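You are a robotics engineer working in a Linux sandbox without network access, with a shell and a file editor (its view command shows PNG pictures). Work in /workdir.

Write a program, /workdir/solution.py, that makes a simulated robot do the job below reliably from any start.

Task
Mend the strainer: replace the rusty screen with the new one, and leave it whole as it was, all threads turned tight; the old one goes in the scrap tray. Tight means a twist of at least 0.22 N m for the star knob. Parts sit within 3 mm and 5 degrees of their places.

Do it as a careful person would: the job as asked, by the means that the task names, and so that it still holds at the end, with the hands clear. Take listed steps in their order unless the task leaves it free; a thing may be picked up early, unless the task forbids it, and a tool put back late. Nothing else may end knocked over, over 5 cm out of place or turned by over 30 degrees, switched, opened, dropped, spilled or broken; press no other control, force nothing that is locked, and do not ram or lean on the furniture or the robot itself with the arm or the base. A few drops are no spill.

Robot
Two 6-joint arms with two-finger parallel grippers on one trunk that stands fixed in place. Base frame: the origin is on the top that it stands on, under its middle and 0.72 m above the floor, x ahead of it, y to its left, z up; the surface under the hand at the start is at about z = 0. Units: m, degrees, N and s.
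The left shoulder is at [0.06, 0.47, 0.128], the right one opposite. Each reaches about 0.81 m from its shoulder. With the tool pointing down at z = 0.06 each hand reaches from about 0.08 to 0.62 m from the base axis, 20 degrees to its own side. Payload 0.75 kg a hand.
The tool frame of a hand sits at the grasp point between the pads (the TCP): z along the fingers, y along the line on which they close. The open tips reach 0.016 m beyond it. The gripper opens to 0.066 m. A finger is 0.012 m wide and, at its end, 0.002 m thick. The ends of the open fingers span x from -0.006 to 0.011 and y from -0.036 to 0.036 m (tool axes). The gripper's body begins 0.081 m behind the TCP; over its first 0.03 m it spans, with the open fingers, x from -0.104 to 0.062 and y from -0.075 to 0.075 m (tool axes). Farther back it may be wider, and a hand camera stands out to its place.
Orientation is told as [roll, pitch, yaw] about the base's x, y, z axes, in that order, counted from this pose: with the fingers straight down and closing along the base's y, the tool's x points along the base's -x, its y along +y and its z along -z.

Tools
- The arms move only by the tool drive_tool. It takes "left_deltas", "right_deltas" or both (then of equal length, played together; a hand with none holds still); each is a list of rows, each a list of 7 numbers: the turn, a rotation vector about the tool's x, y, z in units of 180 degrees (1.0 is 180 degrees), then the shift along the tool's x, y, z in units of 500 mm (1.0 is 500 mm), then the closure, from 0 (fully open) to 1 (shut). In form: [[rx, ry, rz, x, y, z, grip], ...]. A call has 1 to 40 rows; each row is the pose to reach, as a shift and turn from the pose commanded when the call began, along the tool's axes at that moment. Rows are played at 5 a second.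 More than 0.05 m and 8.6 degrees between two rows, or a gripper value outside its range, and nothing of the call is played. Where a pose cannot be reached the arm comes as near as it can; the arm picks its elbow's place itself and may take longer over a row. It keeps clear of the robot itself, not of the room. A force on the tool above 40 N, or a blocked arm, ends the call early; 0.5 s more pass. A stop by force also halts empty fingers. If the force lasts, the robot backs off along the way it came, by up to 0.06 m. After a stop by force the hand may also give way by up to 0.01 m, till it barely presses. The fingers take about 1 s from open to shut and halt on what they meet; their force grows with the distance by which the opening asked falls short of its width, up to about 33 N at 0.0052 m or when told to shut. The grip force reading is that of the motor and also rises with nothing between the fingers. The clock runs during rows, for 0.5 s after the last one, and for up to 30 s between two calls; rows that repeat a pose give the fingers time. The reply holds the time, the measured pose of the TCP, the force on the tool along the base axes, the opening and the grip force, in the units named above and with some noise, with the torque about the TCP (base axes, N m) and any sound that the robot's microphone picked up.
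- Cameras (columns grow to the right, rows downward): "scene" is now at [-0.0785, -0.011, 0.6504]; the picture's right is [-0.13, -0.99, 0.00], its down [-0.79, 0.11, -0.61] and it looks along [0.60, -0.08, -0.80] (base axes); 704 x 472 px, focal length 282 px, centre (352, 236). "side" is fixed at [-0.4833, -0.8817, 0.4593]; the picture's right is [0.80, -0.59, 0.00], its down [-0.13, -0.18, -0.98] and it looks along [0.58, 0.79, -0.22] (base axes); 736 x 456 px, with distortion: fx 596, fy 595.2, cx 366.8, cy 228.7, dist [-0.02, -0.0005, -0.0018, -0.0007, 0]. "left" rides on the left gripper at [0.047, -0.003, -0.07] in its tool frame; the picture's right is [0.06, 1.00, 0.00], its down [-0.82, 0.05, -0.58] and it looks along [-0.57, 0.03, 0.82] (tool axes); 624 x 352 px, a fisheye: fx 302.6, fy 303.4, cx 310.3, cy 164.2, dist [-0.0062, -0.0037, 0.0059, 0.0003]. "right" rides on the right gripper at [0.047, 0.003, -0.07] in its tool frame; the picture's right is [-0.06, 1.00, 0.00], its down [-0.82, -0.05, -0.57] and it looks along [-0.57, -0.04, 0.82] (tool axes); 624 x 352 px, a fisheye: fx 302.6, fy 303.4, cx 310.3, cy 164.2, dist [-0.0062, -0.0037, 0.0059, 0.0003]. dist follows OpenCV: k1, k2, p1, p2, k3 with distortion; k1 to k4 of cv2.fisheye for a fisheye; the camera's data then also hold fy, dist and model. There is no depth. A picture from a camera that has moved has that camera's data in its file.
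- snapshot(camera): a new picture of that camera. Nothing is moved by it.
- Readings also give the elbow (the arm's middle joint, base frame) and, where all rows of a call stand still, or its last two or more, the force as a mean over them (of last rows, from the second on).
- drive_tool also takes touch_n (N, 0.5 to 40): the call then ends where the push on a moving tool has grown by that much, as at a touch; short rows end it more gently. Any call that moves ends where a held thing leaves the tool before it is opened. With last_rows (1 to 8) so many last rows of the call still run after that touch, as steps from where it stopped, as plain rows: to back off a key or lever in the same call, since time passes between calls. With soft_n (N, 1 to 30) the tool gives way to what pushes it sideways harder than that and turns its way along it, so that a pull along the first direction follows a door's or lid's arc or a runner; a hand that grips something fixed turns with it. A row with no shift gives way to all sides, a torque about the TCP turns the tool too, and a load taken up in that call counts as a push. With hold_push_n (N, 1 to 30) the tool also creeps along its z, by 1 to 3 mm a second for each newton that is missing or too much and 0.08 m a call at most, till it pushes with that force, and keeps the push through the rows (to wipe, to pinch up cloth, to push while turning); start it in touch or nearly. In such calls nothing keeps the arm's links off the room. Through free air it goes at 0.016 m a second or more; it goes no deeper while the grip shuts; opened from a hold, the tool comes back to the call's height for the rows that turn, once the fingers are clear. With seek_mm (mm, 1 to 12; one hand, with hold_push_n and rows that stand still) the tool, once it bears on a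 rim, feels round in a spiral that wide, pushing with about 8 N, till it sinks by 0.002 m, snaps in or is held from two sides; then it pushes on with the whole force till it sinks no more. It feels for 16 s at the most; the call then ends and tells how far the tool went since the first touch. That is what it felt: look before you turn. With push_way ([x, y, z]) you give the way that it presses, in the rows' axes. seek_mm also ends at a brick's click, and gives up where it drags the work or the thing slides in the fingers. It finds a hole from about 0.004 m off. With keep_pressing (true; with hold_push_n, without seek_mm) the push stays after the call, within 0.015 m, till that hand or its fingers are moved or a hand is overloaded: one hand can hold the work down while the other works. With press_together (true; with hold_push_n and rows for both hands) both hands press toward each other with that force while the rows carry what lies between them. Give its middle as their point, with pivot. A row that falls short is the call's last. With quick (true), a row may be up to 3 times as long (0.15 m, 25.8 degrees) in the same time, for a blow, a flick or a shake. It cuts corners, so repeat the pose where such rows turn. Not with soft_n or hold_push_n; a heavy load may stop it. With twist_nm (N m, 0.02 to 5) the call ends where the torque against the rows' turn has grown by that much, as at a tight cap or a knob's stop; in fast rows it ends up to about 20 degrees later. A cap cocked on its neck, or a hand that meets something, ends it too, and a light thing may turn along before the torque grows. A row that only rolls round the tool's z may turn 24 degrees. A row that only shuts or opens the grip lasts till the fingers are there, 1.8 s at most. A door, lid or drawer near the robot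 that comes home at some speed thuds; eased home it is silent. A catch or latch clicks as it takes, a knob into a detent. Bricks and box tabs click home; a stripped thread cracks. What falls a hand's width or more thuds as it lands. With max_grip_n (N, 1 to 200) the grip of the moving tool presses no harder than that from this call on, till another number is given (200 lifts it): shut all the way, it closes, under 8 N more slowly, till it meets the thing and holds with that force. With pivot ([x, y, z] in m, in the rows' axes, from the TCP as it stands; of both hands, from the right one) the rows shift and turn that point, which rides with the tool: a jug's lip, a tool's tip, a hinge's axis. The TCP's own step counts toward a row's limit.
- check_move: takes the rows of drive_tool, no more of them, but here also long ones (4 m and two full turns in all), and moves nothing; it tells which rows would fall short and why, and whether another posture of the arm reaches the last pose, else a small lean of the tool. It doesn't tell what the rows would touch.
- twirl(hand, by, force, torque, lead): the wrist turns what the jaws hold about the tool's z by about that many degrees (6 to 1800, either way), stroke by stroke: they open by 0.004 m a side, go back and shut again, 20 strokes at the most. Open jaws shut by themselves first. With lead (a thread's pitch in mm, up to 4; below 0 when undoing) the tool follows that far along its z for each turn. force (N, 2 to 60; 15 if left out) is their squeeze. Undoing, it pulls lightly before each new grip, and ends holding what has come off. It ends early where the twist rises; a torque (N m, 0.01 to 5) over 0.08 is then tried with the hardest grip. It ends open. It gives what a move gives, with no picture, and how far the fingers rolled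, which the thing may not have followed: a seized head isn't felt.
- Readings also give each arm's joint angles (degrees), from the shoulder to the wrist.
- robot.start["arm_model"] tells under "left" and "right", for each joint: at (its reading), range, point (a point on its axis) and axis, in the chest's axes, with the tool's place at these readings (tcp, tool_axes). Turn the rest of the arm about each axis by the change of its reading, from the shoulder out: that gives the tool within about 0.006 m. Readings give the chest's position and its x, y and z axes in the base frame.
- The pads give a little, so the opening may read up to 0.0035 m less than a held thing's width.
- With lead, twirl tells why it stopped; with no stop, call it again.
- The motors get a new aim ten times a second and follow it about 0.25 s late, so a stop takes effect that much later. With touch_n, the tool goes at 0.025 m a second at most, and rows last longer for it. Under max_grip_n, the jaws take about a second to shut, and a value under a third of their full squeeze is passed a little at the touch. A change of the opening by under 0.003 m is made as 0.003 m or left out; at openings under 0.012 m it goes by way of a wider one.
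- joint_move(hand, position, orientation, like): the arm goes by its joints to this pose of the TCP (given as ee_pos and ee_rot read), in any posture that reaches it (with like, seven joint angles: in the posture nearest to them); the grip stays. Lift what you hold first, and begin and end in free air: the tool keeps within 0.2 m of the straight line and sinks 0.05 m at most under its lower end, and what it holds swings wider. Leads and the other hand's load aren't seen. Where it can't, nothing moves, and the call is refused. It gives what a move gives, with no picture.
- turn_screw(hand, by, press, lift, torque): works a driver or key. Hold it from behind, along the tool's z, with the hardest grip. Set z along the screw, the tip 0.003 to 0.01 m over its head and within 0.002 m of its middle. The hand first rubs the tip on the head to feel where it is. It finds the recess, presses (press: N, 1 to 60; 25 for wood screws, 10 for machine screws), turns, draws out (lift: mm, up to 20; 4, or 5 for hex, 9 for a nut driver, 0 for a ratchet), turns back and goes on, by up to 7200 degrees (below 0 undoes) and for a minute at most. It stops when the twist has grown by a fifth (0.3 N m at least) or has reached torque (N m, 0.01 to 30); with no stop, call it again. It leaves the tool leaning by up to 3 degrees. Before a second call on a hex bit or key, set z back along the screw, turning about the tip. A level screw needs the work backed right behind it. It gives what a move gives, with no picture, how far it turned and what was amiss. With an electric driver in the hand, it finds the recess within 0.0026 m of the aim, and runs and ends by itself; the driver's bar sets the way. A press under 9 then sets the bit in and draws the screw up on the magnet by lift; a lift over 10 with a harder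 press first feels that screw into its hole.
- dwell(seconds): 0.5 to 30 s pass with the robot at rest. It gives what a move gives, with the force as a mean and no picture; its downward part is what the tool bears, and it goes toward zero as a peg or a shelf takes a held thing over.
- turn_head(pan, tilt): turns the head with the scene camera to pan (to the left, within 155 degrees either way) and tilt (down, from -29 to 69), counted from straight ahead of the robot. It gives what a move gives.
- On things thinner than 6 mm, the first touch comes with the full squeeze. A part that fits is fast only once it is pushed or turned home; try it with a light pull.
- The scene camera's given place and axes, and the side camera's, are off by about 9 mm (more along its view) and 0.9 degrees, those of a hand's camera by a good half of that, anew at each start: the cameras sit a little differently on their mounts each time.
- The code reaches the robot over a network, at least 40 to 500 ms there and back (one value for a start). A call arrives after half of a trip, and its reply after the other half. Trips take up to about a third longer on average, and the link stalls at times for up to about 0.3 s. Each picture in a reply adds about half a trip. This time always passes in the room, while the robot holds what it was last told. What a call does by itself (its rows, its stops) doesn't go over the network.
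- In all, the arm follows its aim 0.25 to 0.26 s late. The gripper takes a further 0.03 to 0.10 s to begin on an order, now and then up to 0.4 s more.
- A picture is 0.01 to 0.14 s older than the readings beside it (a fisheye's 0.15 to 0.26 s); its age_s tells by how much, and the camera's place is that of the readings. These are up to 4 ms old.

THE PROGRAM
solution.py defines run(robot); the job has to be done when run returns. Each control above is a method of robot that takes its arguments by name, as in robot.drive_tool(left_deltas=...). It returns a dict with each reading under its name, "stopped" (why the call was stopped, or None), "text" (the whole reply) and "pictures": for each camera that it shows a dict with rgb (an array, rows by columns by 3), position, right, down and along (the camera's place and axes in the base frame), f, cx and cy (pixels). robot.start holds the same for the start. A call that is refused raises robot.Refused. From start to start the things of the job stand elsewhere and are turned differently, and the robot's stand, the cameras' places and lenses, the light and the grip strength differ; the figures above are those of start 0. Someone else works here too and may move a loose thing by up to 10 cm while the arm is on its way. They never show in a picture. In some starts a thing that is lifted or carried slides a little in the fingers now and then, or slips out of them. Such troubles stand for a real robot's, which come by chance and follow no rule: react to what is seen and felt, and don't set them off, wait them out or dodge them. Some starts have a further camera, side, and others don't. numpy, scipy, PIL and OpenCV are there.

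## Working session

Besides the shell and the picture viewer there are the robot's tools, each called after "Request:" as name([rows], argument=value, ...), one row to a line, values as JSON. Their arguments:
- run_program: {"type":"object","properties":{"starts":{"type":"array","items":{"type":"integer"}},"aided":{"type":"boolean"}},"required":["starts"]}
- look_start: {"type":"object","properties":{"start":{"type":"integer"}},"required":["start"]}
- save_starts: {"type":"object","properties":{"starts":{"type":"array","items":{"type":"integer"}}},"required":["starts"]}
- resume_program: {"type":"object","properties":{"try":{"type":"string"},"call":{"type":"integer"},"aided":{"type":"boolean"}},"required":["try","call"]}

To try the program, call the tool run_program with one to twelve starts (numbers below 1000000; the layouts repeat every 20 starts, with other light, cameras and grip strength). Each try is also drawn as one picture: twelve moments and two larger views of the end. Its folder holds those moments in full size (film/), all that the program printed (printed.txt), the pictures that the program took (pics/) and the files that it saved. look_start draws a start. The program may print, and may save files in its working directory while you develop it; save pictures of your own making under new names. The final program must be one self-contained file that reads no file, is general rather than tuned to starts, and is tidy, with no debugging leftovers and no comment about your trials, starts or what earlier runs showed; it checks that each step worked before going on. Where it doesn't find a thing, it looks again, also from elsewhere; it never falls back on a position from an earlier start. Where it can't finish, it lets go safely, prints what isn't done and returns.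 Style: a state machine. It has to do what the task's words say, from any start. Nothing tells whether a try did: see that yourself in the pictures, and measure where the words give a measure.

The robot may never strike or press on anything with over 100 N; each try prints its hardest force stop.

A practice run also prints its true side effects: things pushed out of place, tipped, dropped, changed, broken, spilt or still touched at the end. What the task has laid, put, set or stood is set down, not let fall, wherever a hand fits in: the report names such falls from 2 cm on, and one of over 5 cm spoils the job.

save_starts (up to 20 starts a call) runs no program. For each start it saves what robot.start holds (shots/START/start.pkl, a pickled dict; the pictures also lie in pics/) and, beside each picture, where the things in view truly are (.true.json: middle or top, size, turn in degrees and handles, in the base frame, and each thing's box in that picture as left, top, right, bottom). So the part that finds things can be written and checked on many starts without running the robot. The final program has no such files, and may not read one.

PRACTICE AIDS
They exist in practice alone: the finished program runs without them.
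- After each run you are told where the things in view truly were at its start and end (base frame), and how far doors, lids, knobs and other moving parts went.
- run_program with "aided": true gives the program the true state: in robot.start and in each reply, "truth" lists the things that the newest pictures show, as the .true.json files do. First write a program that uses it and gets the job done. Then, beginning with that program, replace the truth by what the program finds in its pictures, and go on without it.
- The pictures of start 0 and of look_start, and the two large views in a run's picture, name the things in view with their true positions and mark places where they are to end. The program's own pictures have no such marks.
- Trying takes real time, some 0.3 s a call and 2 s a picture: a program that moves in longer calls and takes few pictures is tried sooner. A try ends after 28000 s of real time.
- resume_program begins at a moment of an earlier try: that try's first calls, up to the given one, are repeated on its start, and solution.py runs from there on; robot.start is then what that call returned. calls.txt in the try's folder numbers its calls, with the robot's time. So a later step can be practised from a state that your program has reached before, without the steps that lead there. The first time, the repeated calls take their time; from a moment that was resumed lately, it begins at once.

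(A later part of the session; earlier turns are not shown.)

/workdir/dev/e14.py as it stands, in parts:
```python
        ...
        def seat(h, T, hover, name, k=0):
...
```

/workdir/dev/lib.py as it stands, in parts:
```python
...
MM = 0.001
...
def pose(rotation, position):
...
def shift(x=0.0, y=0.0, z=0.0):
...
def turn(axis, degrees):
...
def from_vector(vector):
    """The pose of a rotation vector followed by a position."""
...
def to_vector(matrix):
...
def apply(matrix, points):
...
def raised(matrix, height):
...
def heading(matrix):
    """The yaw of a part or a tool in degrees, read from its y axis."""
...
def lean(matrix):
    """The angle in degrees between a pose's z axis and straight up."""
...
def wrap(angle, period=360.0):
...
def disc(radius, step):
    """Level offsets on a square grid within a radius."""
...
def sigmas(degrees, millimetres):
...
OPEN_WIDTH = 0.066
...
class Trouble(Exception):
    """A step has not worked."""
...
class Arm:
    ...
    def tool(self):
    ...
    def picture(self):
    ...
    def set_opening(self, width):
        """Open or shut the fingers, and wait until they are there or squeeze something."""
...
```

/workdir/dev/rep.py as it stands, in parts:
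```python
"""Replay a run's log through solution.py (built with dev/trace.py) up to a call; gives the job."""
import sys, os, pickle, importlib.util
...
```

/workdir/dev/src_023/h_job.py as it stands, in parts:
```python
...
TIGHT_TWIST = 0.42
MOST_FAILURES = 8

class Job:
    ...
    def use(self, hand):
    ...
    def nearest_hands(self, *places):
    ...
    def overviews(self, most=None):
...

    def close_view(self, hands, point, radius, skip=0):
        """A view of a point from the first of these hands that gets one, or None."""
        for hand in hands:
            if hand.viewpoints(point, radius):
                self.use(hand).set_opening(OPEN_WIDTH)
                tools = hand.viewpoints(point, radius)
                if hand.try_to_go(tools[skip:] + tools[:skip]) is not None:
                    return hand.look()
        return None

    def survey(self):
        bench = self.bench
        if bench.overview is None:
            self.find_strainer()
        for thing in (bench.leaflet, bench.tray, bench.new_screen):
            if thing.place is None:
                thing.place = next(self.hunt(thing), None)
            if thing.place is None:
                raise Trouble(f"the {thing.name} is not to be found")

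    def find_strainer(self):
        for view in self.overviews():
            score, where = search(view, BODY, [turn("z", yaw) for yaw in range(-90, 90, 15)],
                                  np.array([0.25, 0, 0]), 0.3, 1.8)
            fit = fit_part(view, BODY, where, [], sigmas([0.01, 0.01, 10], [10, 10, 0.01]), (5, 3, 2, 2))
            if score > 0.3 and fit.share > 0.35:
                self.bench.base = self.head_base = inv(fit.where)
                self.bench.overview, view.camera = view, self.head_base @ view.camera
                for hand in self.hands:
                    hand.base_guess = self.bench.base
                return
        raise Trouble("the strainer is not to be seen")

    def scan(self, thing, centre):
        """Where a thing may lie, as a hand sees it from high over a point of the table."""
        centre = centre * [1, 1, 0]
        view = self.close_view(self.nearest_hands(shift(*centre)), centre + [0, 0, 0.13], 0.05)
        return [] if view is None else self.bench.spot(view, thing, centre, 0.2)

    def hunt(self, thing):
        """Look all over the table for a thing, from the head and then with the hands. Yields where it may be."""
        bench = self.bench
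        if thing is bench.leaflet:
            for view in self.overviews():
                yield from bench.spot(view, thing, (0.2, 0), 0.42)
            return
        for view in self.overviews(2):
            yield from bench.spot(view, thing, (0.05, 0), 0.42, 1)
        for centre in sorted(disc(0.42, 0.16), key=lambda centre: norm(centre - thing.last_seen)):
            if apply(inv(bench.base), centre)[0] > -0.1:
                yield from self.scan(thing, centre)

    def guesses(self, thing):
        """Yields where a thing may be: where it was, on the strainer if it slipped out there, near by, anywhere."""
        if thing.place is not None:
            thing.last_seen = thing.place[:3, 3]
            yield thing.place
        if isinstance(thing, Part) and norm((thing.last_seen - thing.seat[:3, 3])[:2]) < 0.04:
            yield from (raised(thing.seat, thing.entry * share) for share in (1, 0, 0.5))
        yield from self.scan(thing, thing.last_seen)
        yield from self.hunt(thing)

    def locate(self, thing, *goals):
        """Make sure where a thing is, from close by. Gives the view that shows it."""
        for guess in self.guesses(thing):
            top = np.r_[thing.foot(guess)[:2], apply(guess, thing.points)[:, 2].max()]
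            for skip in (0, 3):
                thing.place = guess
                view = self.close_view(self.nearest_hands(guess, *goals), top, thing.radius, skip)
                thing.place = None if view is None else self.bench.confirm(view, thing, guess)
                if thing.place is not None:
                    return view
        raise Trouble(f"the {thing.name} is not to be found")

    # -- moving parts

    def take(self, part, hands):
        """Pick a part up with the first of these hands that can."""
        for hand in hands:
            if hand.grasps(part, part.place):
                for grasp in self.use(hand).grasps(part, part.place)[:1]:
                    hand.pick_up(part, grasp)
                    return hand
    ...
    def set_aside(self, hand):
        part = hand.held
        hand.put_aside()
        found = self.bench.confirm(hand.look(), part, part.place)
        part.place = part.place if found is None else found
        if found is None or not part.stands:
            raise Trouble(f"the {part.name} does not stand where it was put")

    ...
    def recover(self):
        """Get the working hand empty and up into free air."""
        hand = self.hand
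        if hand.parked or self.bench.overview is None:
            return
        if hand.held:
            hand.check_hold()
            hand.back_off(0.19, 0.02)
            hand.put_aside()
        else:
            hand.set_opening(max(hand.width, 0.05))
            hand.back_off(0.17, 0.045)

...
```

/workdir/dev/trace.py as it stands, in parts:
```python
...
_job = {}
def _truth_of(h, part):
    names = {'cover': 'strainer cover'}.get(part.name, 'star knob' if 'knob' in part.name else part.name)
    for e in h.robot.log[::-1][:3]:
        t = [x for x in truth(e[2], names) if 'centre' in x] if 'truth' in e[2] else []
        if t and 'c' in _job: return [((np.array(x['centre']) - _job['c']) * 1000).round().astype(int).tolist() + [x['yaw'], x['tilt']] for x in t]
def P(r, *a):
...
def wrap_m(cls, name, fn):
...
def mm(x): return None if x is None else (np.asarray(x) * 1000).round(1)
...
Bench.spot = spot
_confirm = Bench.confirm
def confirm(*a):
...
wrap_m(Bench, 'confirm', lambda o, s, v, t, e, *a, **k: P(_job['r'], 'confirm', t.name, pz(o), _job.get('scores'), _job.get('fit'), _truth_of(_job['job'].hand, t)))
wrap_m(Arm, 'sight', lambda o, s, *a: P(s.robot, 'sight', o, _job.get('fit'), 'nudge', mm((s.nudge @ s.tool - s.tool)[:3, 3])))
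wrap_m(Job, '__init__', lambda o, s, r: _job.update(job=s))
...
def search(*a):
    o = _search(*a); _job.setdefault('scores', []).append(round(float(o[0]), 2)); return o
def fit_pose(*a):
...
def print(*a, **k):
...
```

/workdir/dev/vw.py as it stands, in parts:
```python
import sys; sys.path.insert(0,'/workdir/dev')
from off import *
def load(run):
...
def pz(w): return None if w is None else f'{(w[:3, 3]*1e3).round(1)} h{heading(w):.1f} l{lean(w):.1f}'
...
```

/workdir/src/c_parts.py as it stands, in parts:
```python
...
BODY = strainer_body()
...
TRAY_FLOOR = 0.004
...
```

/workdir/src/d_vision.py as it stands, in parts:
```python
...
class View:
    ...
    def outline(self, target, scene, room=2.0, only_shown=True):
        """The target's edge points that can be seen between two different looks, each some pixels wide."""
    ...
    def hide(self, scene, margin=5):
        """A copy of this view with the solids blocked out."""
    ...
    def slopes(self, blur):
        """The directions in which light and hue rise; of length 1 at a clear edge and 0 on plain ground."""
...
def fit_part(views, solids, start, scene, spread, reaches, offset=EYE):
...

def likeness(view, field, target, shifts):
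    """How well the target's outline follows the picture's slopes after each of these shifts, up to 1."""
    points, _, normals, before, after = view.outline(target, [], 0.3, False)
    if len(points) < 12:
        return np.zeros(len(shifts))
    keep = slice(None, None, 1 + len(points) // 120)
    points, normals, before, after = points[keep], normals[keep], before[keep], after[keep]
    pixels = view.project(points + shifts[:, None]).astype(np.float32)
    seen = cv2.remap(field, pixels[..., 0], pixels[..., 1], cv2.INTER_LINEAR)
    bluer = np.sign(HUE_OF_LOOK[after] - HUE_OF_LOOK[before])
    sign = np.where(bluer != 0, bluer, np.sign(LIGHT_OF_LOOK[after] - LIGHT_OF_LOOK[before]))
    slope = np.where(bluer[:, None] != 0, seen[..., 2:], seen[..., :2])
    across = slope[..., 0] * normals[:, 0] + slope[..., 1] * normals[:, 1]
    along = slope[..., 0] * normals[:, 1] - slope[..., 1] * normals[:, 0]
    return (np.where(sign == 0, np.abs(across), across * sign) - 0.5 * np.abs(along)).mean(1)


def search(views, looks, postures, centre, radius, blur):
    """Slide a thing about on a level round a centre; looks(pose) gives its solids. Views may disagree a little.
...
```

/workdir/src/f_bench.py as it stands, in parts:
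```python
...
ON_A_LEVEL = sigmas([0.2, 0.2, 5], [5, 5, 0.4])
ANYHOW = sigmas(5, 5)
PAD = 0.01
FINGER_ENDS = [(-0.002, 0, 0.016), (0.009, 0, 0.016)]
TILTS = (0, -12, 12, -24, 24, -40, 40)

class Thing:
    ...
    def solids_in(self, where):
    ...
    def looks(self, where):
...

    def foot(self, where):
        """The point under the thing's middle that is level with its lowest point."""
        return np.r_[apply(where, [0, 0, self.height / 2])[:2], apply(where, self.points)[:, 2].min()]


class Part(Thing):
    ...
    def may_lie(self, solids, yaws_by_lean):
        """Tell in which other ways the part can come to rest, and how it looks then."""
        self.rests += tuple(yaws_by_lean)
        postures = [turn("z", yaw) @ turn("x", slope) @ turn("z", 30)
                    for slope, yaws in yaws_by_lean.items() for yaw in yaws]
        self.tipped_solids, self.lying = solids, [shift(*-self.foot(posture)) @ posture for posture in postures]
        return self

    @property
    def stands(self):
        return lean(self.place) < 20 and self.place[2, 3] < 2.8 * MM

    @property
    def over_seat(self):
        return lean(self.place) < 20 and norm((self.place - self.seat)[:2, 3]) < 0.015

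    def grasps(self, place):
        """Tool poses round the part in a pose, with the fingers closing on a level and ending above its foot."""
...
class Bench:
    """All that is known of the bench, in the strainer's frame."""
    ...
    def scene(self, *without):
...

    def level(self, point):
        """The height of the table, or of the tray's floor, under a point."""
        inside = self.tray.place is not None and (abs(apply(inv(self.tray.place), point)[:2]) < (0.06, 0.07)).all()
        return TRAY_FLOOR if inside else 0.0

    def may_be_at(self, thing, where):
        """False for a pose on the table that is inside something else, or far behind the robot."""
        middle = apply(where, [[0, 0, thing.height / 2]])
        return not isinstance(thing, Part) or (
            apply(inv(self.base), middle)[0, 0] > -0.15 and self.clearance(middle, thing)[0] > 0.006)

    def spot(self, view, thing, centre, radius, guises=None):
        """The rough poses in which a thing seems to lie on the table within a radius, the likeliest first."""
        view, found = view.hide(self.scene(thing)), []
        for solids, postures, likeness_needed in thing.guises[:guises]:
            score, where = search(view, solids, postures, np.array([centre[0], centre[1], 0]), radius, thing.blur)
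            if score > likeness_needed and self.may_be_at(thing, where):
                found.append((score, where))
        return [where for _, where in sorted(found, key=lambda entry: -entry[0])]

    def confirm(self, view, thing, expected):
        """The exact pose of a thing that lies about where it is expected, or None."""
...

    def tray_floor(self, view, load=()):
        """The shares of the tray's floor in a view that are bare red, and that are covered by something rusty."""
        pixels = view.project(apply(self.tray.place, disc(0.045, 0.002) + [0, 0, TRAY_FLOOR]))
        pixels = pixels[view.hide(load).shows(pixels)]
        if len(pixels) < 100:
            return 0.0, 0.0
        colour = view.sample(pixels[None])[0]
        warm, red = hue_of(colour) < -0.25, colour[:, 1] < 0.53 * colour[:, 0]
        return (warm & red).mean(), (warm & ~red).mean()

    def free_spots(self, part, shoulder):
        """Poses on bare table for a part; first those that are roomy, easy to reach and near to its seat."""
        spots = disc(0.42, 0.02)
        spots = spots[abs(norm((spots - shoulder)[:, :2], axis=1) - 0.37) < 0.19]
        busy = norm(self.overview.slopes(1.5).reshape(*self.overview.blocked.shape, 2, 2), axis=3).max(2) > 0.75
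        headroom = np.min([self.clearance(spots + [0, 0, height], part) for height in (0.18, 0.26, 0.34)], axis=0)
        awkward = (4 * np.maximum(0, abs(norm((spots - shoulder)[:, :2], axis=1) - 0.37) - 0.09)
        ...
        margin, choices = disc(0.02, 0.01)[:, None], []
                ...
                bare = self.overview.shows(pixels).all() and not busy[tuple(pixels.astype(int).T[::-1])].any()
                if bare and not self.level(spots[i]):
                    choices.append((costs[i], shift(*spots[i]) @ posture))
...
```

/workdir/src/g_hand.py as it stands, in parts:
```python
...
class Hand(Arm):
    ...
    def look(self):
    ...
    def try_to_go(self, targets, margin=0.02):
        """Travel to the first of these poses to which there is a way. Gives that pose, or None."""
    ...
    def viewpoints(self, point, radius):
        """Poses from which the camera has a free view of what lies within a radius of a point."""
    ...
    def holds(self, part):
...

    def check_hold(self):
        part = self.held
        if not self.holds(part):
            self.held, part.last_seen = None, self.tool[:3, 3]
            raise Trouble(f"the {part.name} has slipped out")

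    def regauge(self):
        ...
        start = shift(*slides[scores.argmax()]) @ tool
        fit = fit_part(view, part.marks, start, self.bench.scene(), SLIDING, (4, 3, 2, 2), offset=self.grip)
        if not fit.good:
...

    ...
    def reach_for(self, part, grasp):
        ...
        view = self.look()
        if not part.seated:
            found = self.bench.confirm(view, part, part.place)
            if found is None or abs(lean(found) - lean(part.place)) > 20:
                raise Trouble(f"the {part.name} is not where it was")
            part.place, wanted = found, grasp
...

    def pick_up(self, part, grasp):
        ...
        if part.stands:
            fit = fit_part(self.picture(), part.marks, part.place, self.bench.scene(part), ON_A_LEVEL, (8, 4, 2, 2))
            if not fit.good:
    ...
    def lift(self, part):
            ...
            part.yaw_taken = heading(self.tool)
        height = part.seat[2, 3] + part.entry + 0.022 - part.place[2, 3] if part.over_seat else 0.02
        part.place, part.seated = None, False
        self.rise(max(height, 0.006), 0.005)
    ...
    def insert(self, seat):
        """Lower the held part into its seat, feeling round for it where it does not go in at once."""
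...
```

View /workdir/view/a.png

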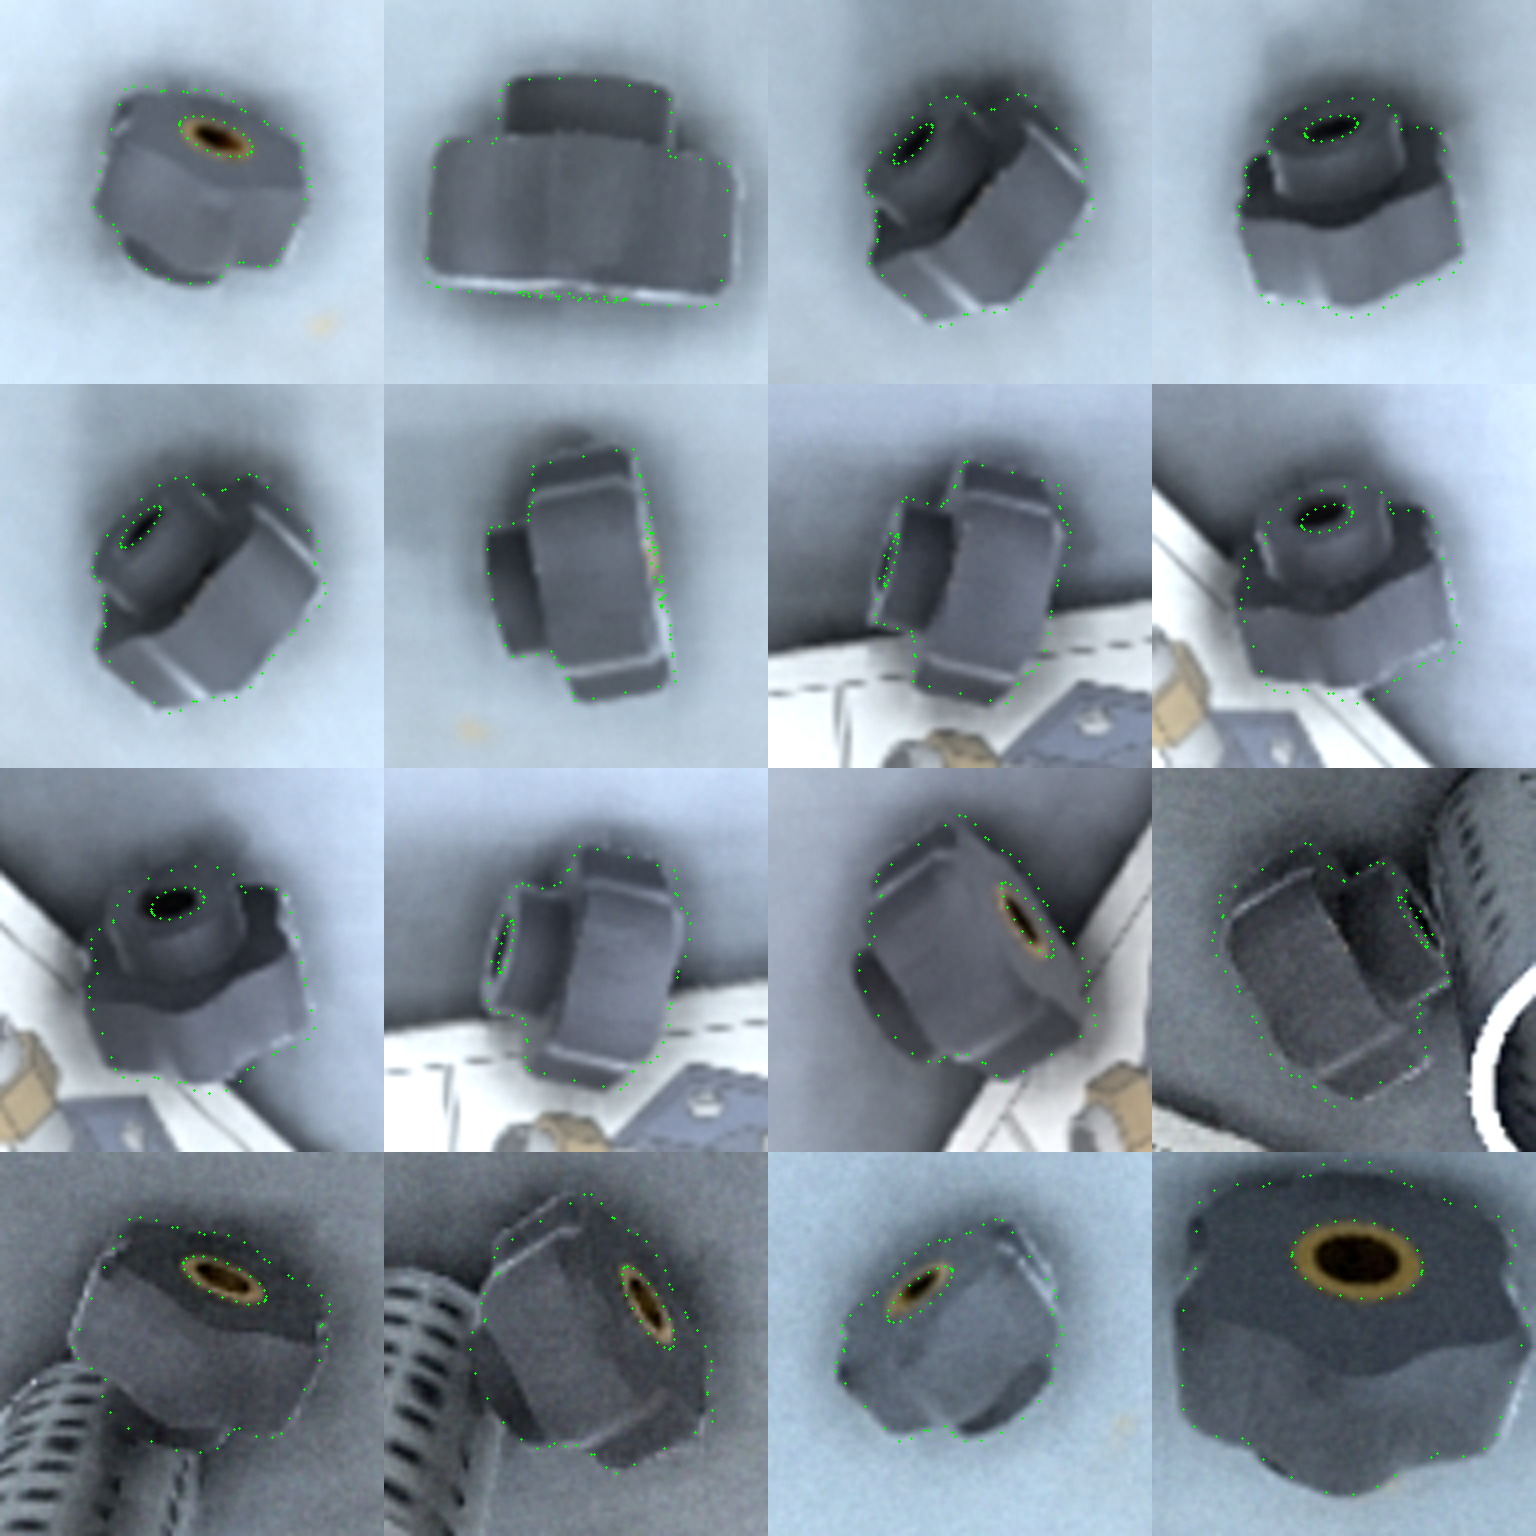

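```bash
cd /workdir; cat > /tmp/e5.py <<'EOF'
import sys; sys.path.insert(0,'/workdir/dev'); from ed import *
F='src/f_bench.py'
sub('src/d_vision.py','def likeness(view, field, target, shifts):','def likeness(view, field, target, shifts, scene=()):')
sub('src/d_vision.py','view.outline(target, [], 0.3, False)','view.outline(target, list(scene), 0.3, bool(scene))')
cut(F,'    def spot(self','    def tray_floor(','''    def spot(self, view, thing, postures, centre, radius):
        """The rough poses in which a thing seems to lie on the table within a radius, the likeliest first."""
        matches = search([view.hide(self.scene(thing))], thing.looks, postures, centre * [1, 1, 0], radius, thing.blur)
        return distinct(thing, [where for score, where in matches[:200]
                                if score > thing.likeness_needed and self.may_be_at(thing, where)], 0.025, 180)[:3]

    def fit_on_level(self, view, thing, solids, where, spread=ON_A_LEVEL):
        level = shift(*thing.foot(where))
        fit = fit_part([view], solids, level, self.scene(thing), spread, (6, 4, 2, 2), inv(level) @ where)
        fit.where = fit.where @ inv(level) @ where
        return fit

    def track(self, view, thing):
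        """The exact pose of a thing on the table that lies about as it is thought to, or None."""
        foot, upright = thing.foot(thing.place), lean(thing.place) < 20
        postures = thing.standing if upright else [shift(*-foot) @ thing.place]
        score, where = search([view], thing.looks, postures, self.ground(thing, foot), 0.012, min(thing.blur, 1.4))[0]
        fit = self.fit_on_level(view, thing, thing.marks if upright else thing.tipped_solids, thing.turned_back(where))
        return fit.where if score > 0.6 * thing.likeness_needed and (fit.good or not upright) else None

    def rate(self, views, thing, where):
        """Fit a rough pose to each view. Gives how well they show the thing there, up to 2, and the mean pose."""
        fits = [self.fit_on_level(view, thing, thing.solids_in(where), where) for view in views]
        steps = np.array([to_vector(inv(where) @ fit.where) for fit in fits])
        merit = np.mean([fit.share + likeness(view, view.slopes(1.0), thing.looks(fit.where), np.zeros((1, 3)),
                                              self.scene(thing))[0] for view, fit in zip(views, fits)])
        discord = max(0, norm(steps[:, 3:].std(0)) - 2 * MM)
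        return merit - 100 * discord, thing.turned_back(where @ from_vector(steps.mean(0)))

    def identify(self, views, thing):
        """Yields the merit and the pose of ways in which a thing may lie near where it is thought to be."""
        foot = thing.foot(thing.place)
        if foot[2] > ALOFT:
            for where in self.perches(views, thing):
                fit = fit_part(views, thing.solids_in(where), where, self.scene(thing), ANYHOW, (8, 6, 4, 2, 2))
                if fit.agreeing > 10 * len(views):
                    yield self.rate(views, thing, fit.where)
            return
        matches = search(views, thing.looks, thing.standing + thing.lying, self.ground(thing, foot), 0.016,
                         min(thing.blur, 1.4))
        possible = [where for _, where in matches[:60] if self.may_be_at(thing, where)]
        yield from sorted((self.rate(views, thing, where) for where in distinct(thing, possible, 0.008, 35)[:5]),
                          key=lambda find: -find[0])

    def perches(self, views, part):
        """Yields rough poses of a part on the strainer: on its way out of its seat, and then anyhow."""
        for where in [part.place] + [raised(part.seat, part.entry * share) for share in (0, 1, 0.5)]:
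            if lean(where) < 20:
                yield search(views, part.looks, part.standing, where[:3, 3], 0.002, 1.4)[0][1]
        fields, eye = [view.slopes(2.0) for view in views], views[0].camera[:3, 3]
        for height in (0.1, 0.06):
            matches = search(views[:1], part.looks, part.askew(), np.array([0, 0, height]), 0.06, 2.5)
            finds = []
            for where in distinct(part, [where for _, where in matches[:150]], 0.012, 20)[:25]:
                ray = (part.middle(where) - eye) / norm(part.middle(where) - eye)
                shifts = (np.arange(-0.03, 0.03, 0.002)[:, None, None] * ray + disc(0.003, 0.0015)).reshape(-1, 3)
                scores = sum(likeness(view, field, part.looks(where), shifts) for view, field in zip(views, fields))
                finds.append((scores.max(), shift(*shifts[scores.argmax()]) @ where))
            yield from (where for _, where in sorted(finds, key=lambda find: -find[0])[:4])

    def sits(self, view, part):
        """Whether a view shows a part in its seat."""
        fit = fit_part([view], part.marks, part.seat, self.scene(part), sigmas(0.3, 2), (4, 3, 2, 2))
        return fit.good and norm((fit.where - part.seat)[:3, 3]) < 3 * MM

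''')
cut(F,'    def level(self','    def may_be_at(','''    def ground(self, thing, point):
        """The point of the table, or of the tray's floor, on which a thing would lie."""
        inside = thing is not self.tray and self.tray.place is not None and (
            abs(apply(inv(self.tray.place), point)[:2]) < (0.06, 0.07)).all()
        return np.r_[point[:2], TRAY_FLOOR * inside]

''')
sub(F,'not self.level(spots[i])','not self.ground(part, spots[i])[2]')
sub(F,'middle = apply(where, [[0, 0, thing.height / 2]])','middle = thing.middle(where)[None]')
sub(F,'''    def foot(self, where):
        """The point under the thing's middle that is level with its lowest point."""
        return np.r_[apply(where, [0, 0, self.height / 2])[:2], apply(where, self.points)[:, 2].min()]
''','''    def middle(self, where):
        return apply(where, [0, 0, self.height / 2])

    def foot(self, where):
        """The point under the thing's middle that is level with its lowest point."""
        return np.r_[self.middle(where)[:2], apply(where, self.points)[:, 2].min()]

    def turned_back(self, where):
        """Of the upright poses that look like this one, that which is turned most nearly as the thing's place."""
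        turns = round((heading(self.place) - heading(where)) / self.period) if lean(where) < 20 else 0
        return where @ turn("z", turns * self.period)


def distinct(thing, poses, distance, degrees):
    """These poses without those that lie near to, and turned like, an earlier one."""
    kept = []
    for where in poses:
        if all(norm(thing.middle(where) - thing.middle(other)) > distance or lean(inv(other) @ where) > degrees
               for other in kept):
            kept.append(where)
    return kept
''')
sub(F,'''    @property
    def stands(self):''','''    def askew(self):
        """Postures about the part's middle that lean every way."""
        oblong = self.period == 180
        return [turn("z", yaw) @ turn("x", slope) @ shift(z=-self.height / 2)
                for slope in np.arange(0, 50 if oblong else min(max(self.rests) + 1, 91 if 180 in self.upright else 121), 15)
                for yaw in np.linspace(0, 360, 60 if oblong else 1 + int(20 * np.sin(np.radians(slope))), False)]

    @property
    def stands(self):''')
sub(F,'PAD = 0.01\n','PAD = 0.01\nALOFT = 0.012\n')
G='src/g_hand.py'
sub(G,'fit_part(view, part.marks, start,','fit_part([view], part.marks, start,')
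sub(G,'''            fit = fit_part(self.picture(), part.marks, part.place, self.bench.scene(part), ON_A_LEVEL, (8, 4, 2, 2))''',
'''            fit = fit_part([self.picture()], part.marks, part.place, self.bench.scene(part), ON_A_LEVEL, (8, 4, 2, 2))''')
sub(G,'''        if not part.seated:
            found = self.bench.confirm(view, part, part.place)
            if found is None or abs(lean(found) - lean(part.place)) > 20:
''','''        if part.foot(part.place)[2] < ALOFT:
            found = self.bench.track(view, part)
            if found is None:
''')
sub(G,'''        height = part.seat[2, 3] + part.entry + 0.022 - part.place[2, 3] if part.over_seat else 0.02
''','''        foot = part.foot(part.place)[2]
        height = part.seat[2, 3] + part.entry + 0.022 - foot if foot > ALOFT else 0.02
''')
sub(G,'''        part = self.held
        if not self.holds(part):
            self.held, part.last_seen = None, self.tool[:3, 3]
            raise Trouble(f"the {part.name} has slipped out")
''','''        part = self.held
        if not self.still_holds():
            raise Trouble(f"the {part.name} has slipped out")
''')
sub(G,'''    def check_hold(self):''','''    def still_holds(self):
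        if self.held and not self.holds(self.held):
            self.held.last_seen, self.held = self.tool[:3, 3], None
        return self.held is not None

    def check_hold(self):''')
J='src/h_job.py'
cut(J,'    def close_view(self','    def survey(self','''    def close_views(self, hands, point, radius, count):
        """Views of a point from up to so many sides, by the first of these hands that gets any."""
        views = []
        for hand in hands:
            if not views and hand.viewpoints(point, radius):
                self.use(hand).set_opening(OPEN_WIDTH)
                tools = hand.viewpoints(point, radius)
                while len(views) < count and (reached := hand.try_to_go(tools)) is not None:
                    views.append(hand.look())
                    tools = [tool for tool in tools if abs(wrap(heading(tool) - heading(reached))) > 75]
        return views

''')
sub(J,'''            score, where = search(view, BODY, [turn("z", yaw) for yaw in range(-90, 90, 15)],
                                  np.array([0.25, 0, 0]), 0.3, 1.8)
            fit = fit_part(view, BODY,''','''            score, where = search([view], partial(placed, BODY), [turn("z", yaw) for yaw in range(-90, 90, 15)],
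                                  np.array([0.25, 0, 0]), 0.3, 1.8)[0]
            fit = fit_part([view], BODY,''')
cut(J,'    def scan(self','    # -- moving parts','''    def scan(self, thing, centre):
        """Yields where a thing may lie, as a hand sees it from high over a point of the table."""
        for view in self.close_views(self.nearest_hands(shift(*centre)), np.r_[centre[:2], 0.13], 0.05, 1):
            yield from self.bench.spot(view, thing, thing.standing + thing.lying[::2], centre, 0.2)

    def hunt(self, thing):
        """Look all over the table for a thing, from the head and then with the hands. Yields where it may be."""
        bench = self.bench
        for view in self.overviews(None if thing is bench.leaflet else 2):
            middle = np.array([0.2 if thing is bench.leaflet else 0.05, 0, 0])
            yield from bench.spot(view, thing, thing.standing, middle, 0.42)
        for centre in sorted(disc(0.42, 0.16), key=lambda centre: norm(centre - thing.last_seen)):
            if thing is not bench.leaflet and apply(inv(bench.base), centre)[0] > -0.1:
                yield from self.scan(thing, centre)

    def near_guesses(self, thing):
        """Yields where a thing may be: where it was, on the strainer if it slipped out there, or near by."""
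        if thing.place is not None:
            thing.last_seen = thing.place[:3, 3]
            yield thing.place
        if isinstance(thing, Part) and norm(thing.last_seen[:2]) < 0.08:
            yield raised(thing.seat, thing.entry)
        yield from self.scan(thing, thing.last_seen)

    def locate(self, thing, *goals):
        """Make sure how a thing lies, from close by and from several sides. Gives a view that shows it."""
        doubtful, far_guesses = [], ([guess] for guess in self.hunt(thing))
        for guesses in itertools.chain([self.near_guesses(thing)], far_guesses):
            finds = []
            for guess in guesses:
                top = np.r_[thing.foot(guess)[:2], apply(guess, thing.points)[:, 2].max()]
                if top[2] > 0.07 or all(norm((top - other)[:2]) > 0.012 for other in doubtful):
                    thing.place = guess
                    views = self.close_views(self.nearest_hands(guess, *goals), top, thing.radius, 3)
                    for merit, where in self.bench.identify(views, thing) if views else ():
                        finds.append((merit, where, views[0]))
                        if merit > SURE:
                            thing.place = where
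                            return views[0]
                    thing.place, doubtful = None, doubtful + [top]
            if finds and max(find[0] for find in finds) > LIKELY:
                _, thing.place, view = max(finds, key=lambda find: find[0])
                return view
        raise Trouble(f"the {thing.name} is not to be found")

''')
sub(J,'found = self.bench.confirm(hand.look(), part, part.place)','found = self.bench.track(hand.look(), part)')
sub(J,'''        if hand.held:
            hand.check_hold()
''','''        if hand.still_holds():
''')
sub(J,'MOST_FAILURES = 8','MOST_FAILURES = 10\nSURE, LIKELY = 1.2, 0.7')
T='dev/trace.py'
cut(T,'_confirm = Bench.confirm',"wrap_m(Arm, 'sight'",'''_track = Bench.track
def track(*a):
    _job['scores'] = []; return _track(*a)
Bench.track = track
wrap_m(Bench, 'track', lambda o, s, v, t: P(_job['r'], 'track', t.name, pz(o), _job.get('scores'), _job.get('fit'), _truth_of(_job['job'].hand, t)))
wrap_m(Bench, 'rate', lambda o, s, v, t, w: o[0] > .5 and P(_job['r'], '  rate', t.name, len(v), '%.2f' % o[0], mm(t.middle(o[1])), 'h%.0f l%.0f' % (heading(o[1]), lean(o[1]))))
wrap_m(Job, 'locate', lambda o, s, t, *a: P(_job['r'], 'located', t.name, mm(t.middle(t.place)), 'h%.0f l%.0f' % (heading(t.place), lean(t.place)), _truth_of(s.hand, t)))
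wrap_m(Hand, 'detour', lambda o, s, *a: P(s.robot, 'detour', o and len(o)))
''')
sub(T,"append(round(float(o[0]), 2))","append(o and round(float(o[0][0]), 2))")
sub(T,"for e in h.robot.log[::-1][:3]:","for e in h.robot.log[::-1][:10]:")
EOF
python3 /tmp/e5.py; ./mk.sh dev/trace.py
cat > dev/t46.py <<'EOF'
from vw import *
import time
CASES=[('023_start14',[94,97,147]),('023_start6',[98,104,119]),('023_start8',[368,382,390]),('023_start4',[406,409]),('022_start8',[91,94,133]),('022_start0',[76,79,82]),('023_start0',[206,211,226]),('023_start2',[342,350,355]),('023_start11',[218,221]),('022_start2',[173,176]),('025_start114',[216,219,235])]
odd=pickle.load(open('dev/odd.pkl','rb'))+[dict(run='025_start114',name='rusty screen',p=np.array([0,0,.05]),yaw=0,tilt=0,views=[(216,)])]; cache={}
for run,calls in CASES:
    cache={e['call']:(e,v,b) for e,v,b in load(run) if e['call'] in calls}
    g=[g for g in odd if g['run']==run and calls[0] in [x[0] for x in g['views']]][0]
    views=[cache[c][1] for c in calls]; b=cache[calls[0]][2]
    th=min([t for t in b.things if g['name'] in t.name],key=lambda t:(t.seated, 0 if t.place is None else norm(t.place[:3,3]-g['p'])))
    print(run,calls,g['name'],(g['p']*1e3).round(),g['yaw'],g['tilt'])
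    t=time.time(); th.place=raised(th.seat,th.entry) if g['p'][2]>.045 else shift(*g['p']*[1,1,0]+[.004,-.003,0])
    for m,p in b.identify(views,th):
        if m>.55: print('    %.2f'%m,'l%.0f h%.0f'%(lean(p),heading(p)),'err',((th.middle(p)-g['p'])*1e3).round(),'t',round(time.time()-t))
EOF
python3 dev/t46.py
```

```text
023_start14 [94, 97, 147] knob [168.   7.  16.] -19.0 90
    0.77 l90 h152 err [-6.  5.  0.] t 3
    0.66 l90 h-107 err [ 0. -0.  0.] t 3
    0.62 l53 h-137 err [-0.  1. -1.] t 3
    0.61 l90 h-26 err [0. 8. 0.] t 3
    0.60 l180 h158 err [-1.  1. -5.] t 3
023_start6 [98, 104, 119] knob [ 89. 104.  16.] -113.0 90
    0.85 l90 h155 err [-0.  1.  0.] t 4
023_start8 [368, 382, 390] knob [107. 216.  16.] 15.0 90
    0.91 l90 h-74 err [ 0. -1.  0.] t 5
    0.87 l90 h-164 err [-6. -1.  0.] t 5
    0.64 l53 h-105 err [-0.  1. -1.] t 5
    0.63 l53 h45 err [-1.  4. -1.] t 5
023_start4 [406, 409] knob [127. 132.  15.] -64.0 51
    1.32 l53 h28 err [-0. -0. -0.] t 2
    0.98 l0 h10 err [-3. -8. -4.] t 2
    0.94 l53 h-13 err [ 4. -4.  0.] t 2
    0.90 l180 h169 err [-2. -8. -4.] t 2
    0.82 l53 h70 err [-5. -2.  0.] t 2
022_start8 [91, 94, 133] knob [186.  98.  15.] -88.0 46
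    0.85 l53 h-165 err [-3. -5.  0.] t 4
    0.80 l90 h-74 err [ 5. -5.  1.] t 4
    0.77 l90 h-122 err [-2. -7.  1.] t 4
    0.67 l53 h-136 err [  2. -12.   0.] t 4
    0.60 l180 h162 err [ 7. -8. -3.] t 4
022_start0 [76, 79, 82] knob [159.  18.  12.] -100.0 180
    1.03 l180 h170 err [-1.  1. -1.] t 4
    0.69 l90 h-106 err [-7. -7.  4.] t 4
023_start0 [206, 211, 226] rusty screen [ 80. -79.  18.] 66.0 90
    1.76 l90 h155 err [-1.  1. -1.] t 1
    1.11 l90 h149 err [-2. -2. -1.] t 1
023_start2 [342, 350, 355] rusty screen [ 66. -12.  22.] -66.0 81
    1.42 l90 h-153 err [-1. -1. -5.] t 1
    0.97 l90 h-160 err [-2.  2. -5.] t 1
023_start11 [218, 221] cover [ 4.  6. 89.] -87.0 30
    1.48 l12 h-1 err [-2. -3.  1.] t 0
    1.49 l10 h-0 err [-4. -5. -6.] t 1
    1.48 l12 h-1 err [-2. -3.  1.] t 1
    1.55 l10 h2 err [-2. -3.  1.] t 1
    1.85 l32 h143 err [-0.  0. -1.] t 10
    1.91 l24 h121 err [-0. -1.  0.] t 10
    1.91 l27 h178 err [-2.  1.  0.] t 10
    1.61 l19 h-2 err [-6. -6. -8.] t 11
    1.71 l53 h163 err [-2.  1. -6.] t 20
    1.59 l16 h5 err [-1. -3.  0.] t 20
    1.73 l44 h119 err [ 0. -3. -6.] t 21
    1.57 l16 h0 err [-5. -5. -6.] t 21
022_start2 [173, 176] clamp bar [ -1.   3. 127.] -90.0 0
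    1.90 l2 h0 err [0. 0. 0.] t 0
    1.01 l8 h1 err [ 1.  1. -7.] t 1
    1.90 l2 h0 err [0. 0. 0.] t 1
    1.90 l2 h0 err [0. 0. 0.] t 2
    1.90 l2 h0 err [0. 0. 0.] t 24
    1.90 l2 h0 err [0. 0. 0.] t 24
    0.82 l38 h172 err [  6. -16. -32.] t 24
    0.66 l27 h6 err [  3. -25.  -8.] t 24
    0.83 l32 h174 err [  6. -13. -30.] t 33
    0.71 l34 h-54 err [-80. -44. -75.] t 33
    0.71 l20 h-177 err [  5. -14. -12.] t 34
025_start114 [216, 219, 235] rusty screen [ 0.  0. 50.] 0 0
    1.89 l1 h-0 err [ 0. -0. -0.] t 1
    0.62 l11 h-4 err [ 1. -6. 12.] t 1
    1.89 l1 h-0 err [ 1. -0. -0.] t 10
    1.89 l1 h0 err [ 0. -0. -0.] t 11
```

```bash
cd /workdir && cat mk.sh && wc -l src/* && ls runs | tail -20
```

```text
#!/bin/bash
# usage: mk.sh [dev files to append]
cd /workdir
if [ -n "$1" ]; then cat src/[a-z]_*.py dev/hook.py "$@" > solution.py; else cat src/[a-z]_*.py > solution.py; fi
cat src/[a-z]_*.py dev/hook.py > dev/lib.py
python3 -c "import ast;ast.parse(open('solution.py').read())"
   94 src/a_geometry.py
  117 src/b_solids.py
   82 src/c_parts.py
  277 src/d_vision.py
  265 src/e_arm.py
  281 src/f_bench.py
  452 src/g_hand.py
  357 src/h_job.py
 1925 total
024_start104
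024_start105
024_start106
024_start107
024_start108
024_start109
024_start110
024_start111
025_start101
025_start112
025_start113
025_start114
025_start115
025_start116
025_start117
025_start118
025_start119
025_start121
025_start126
025_start128
```

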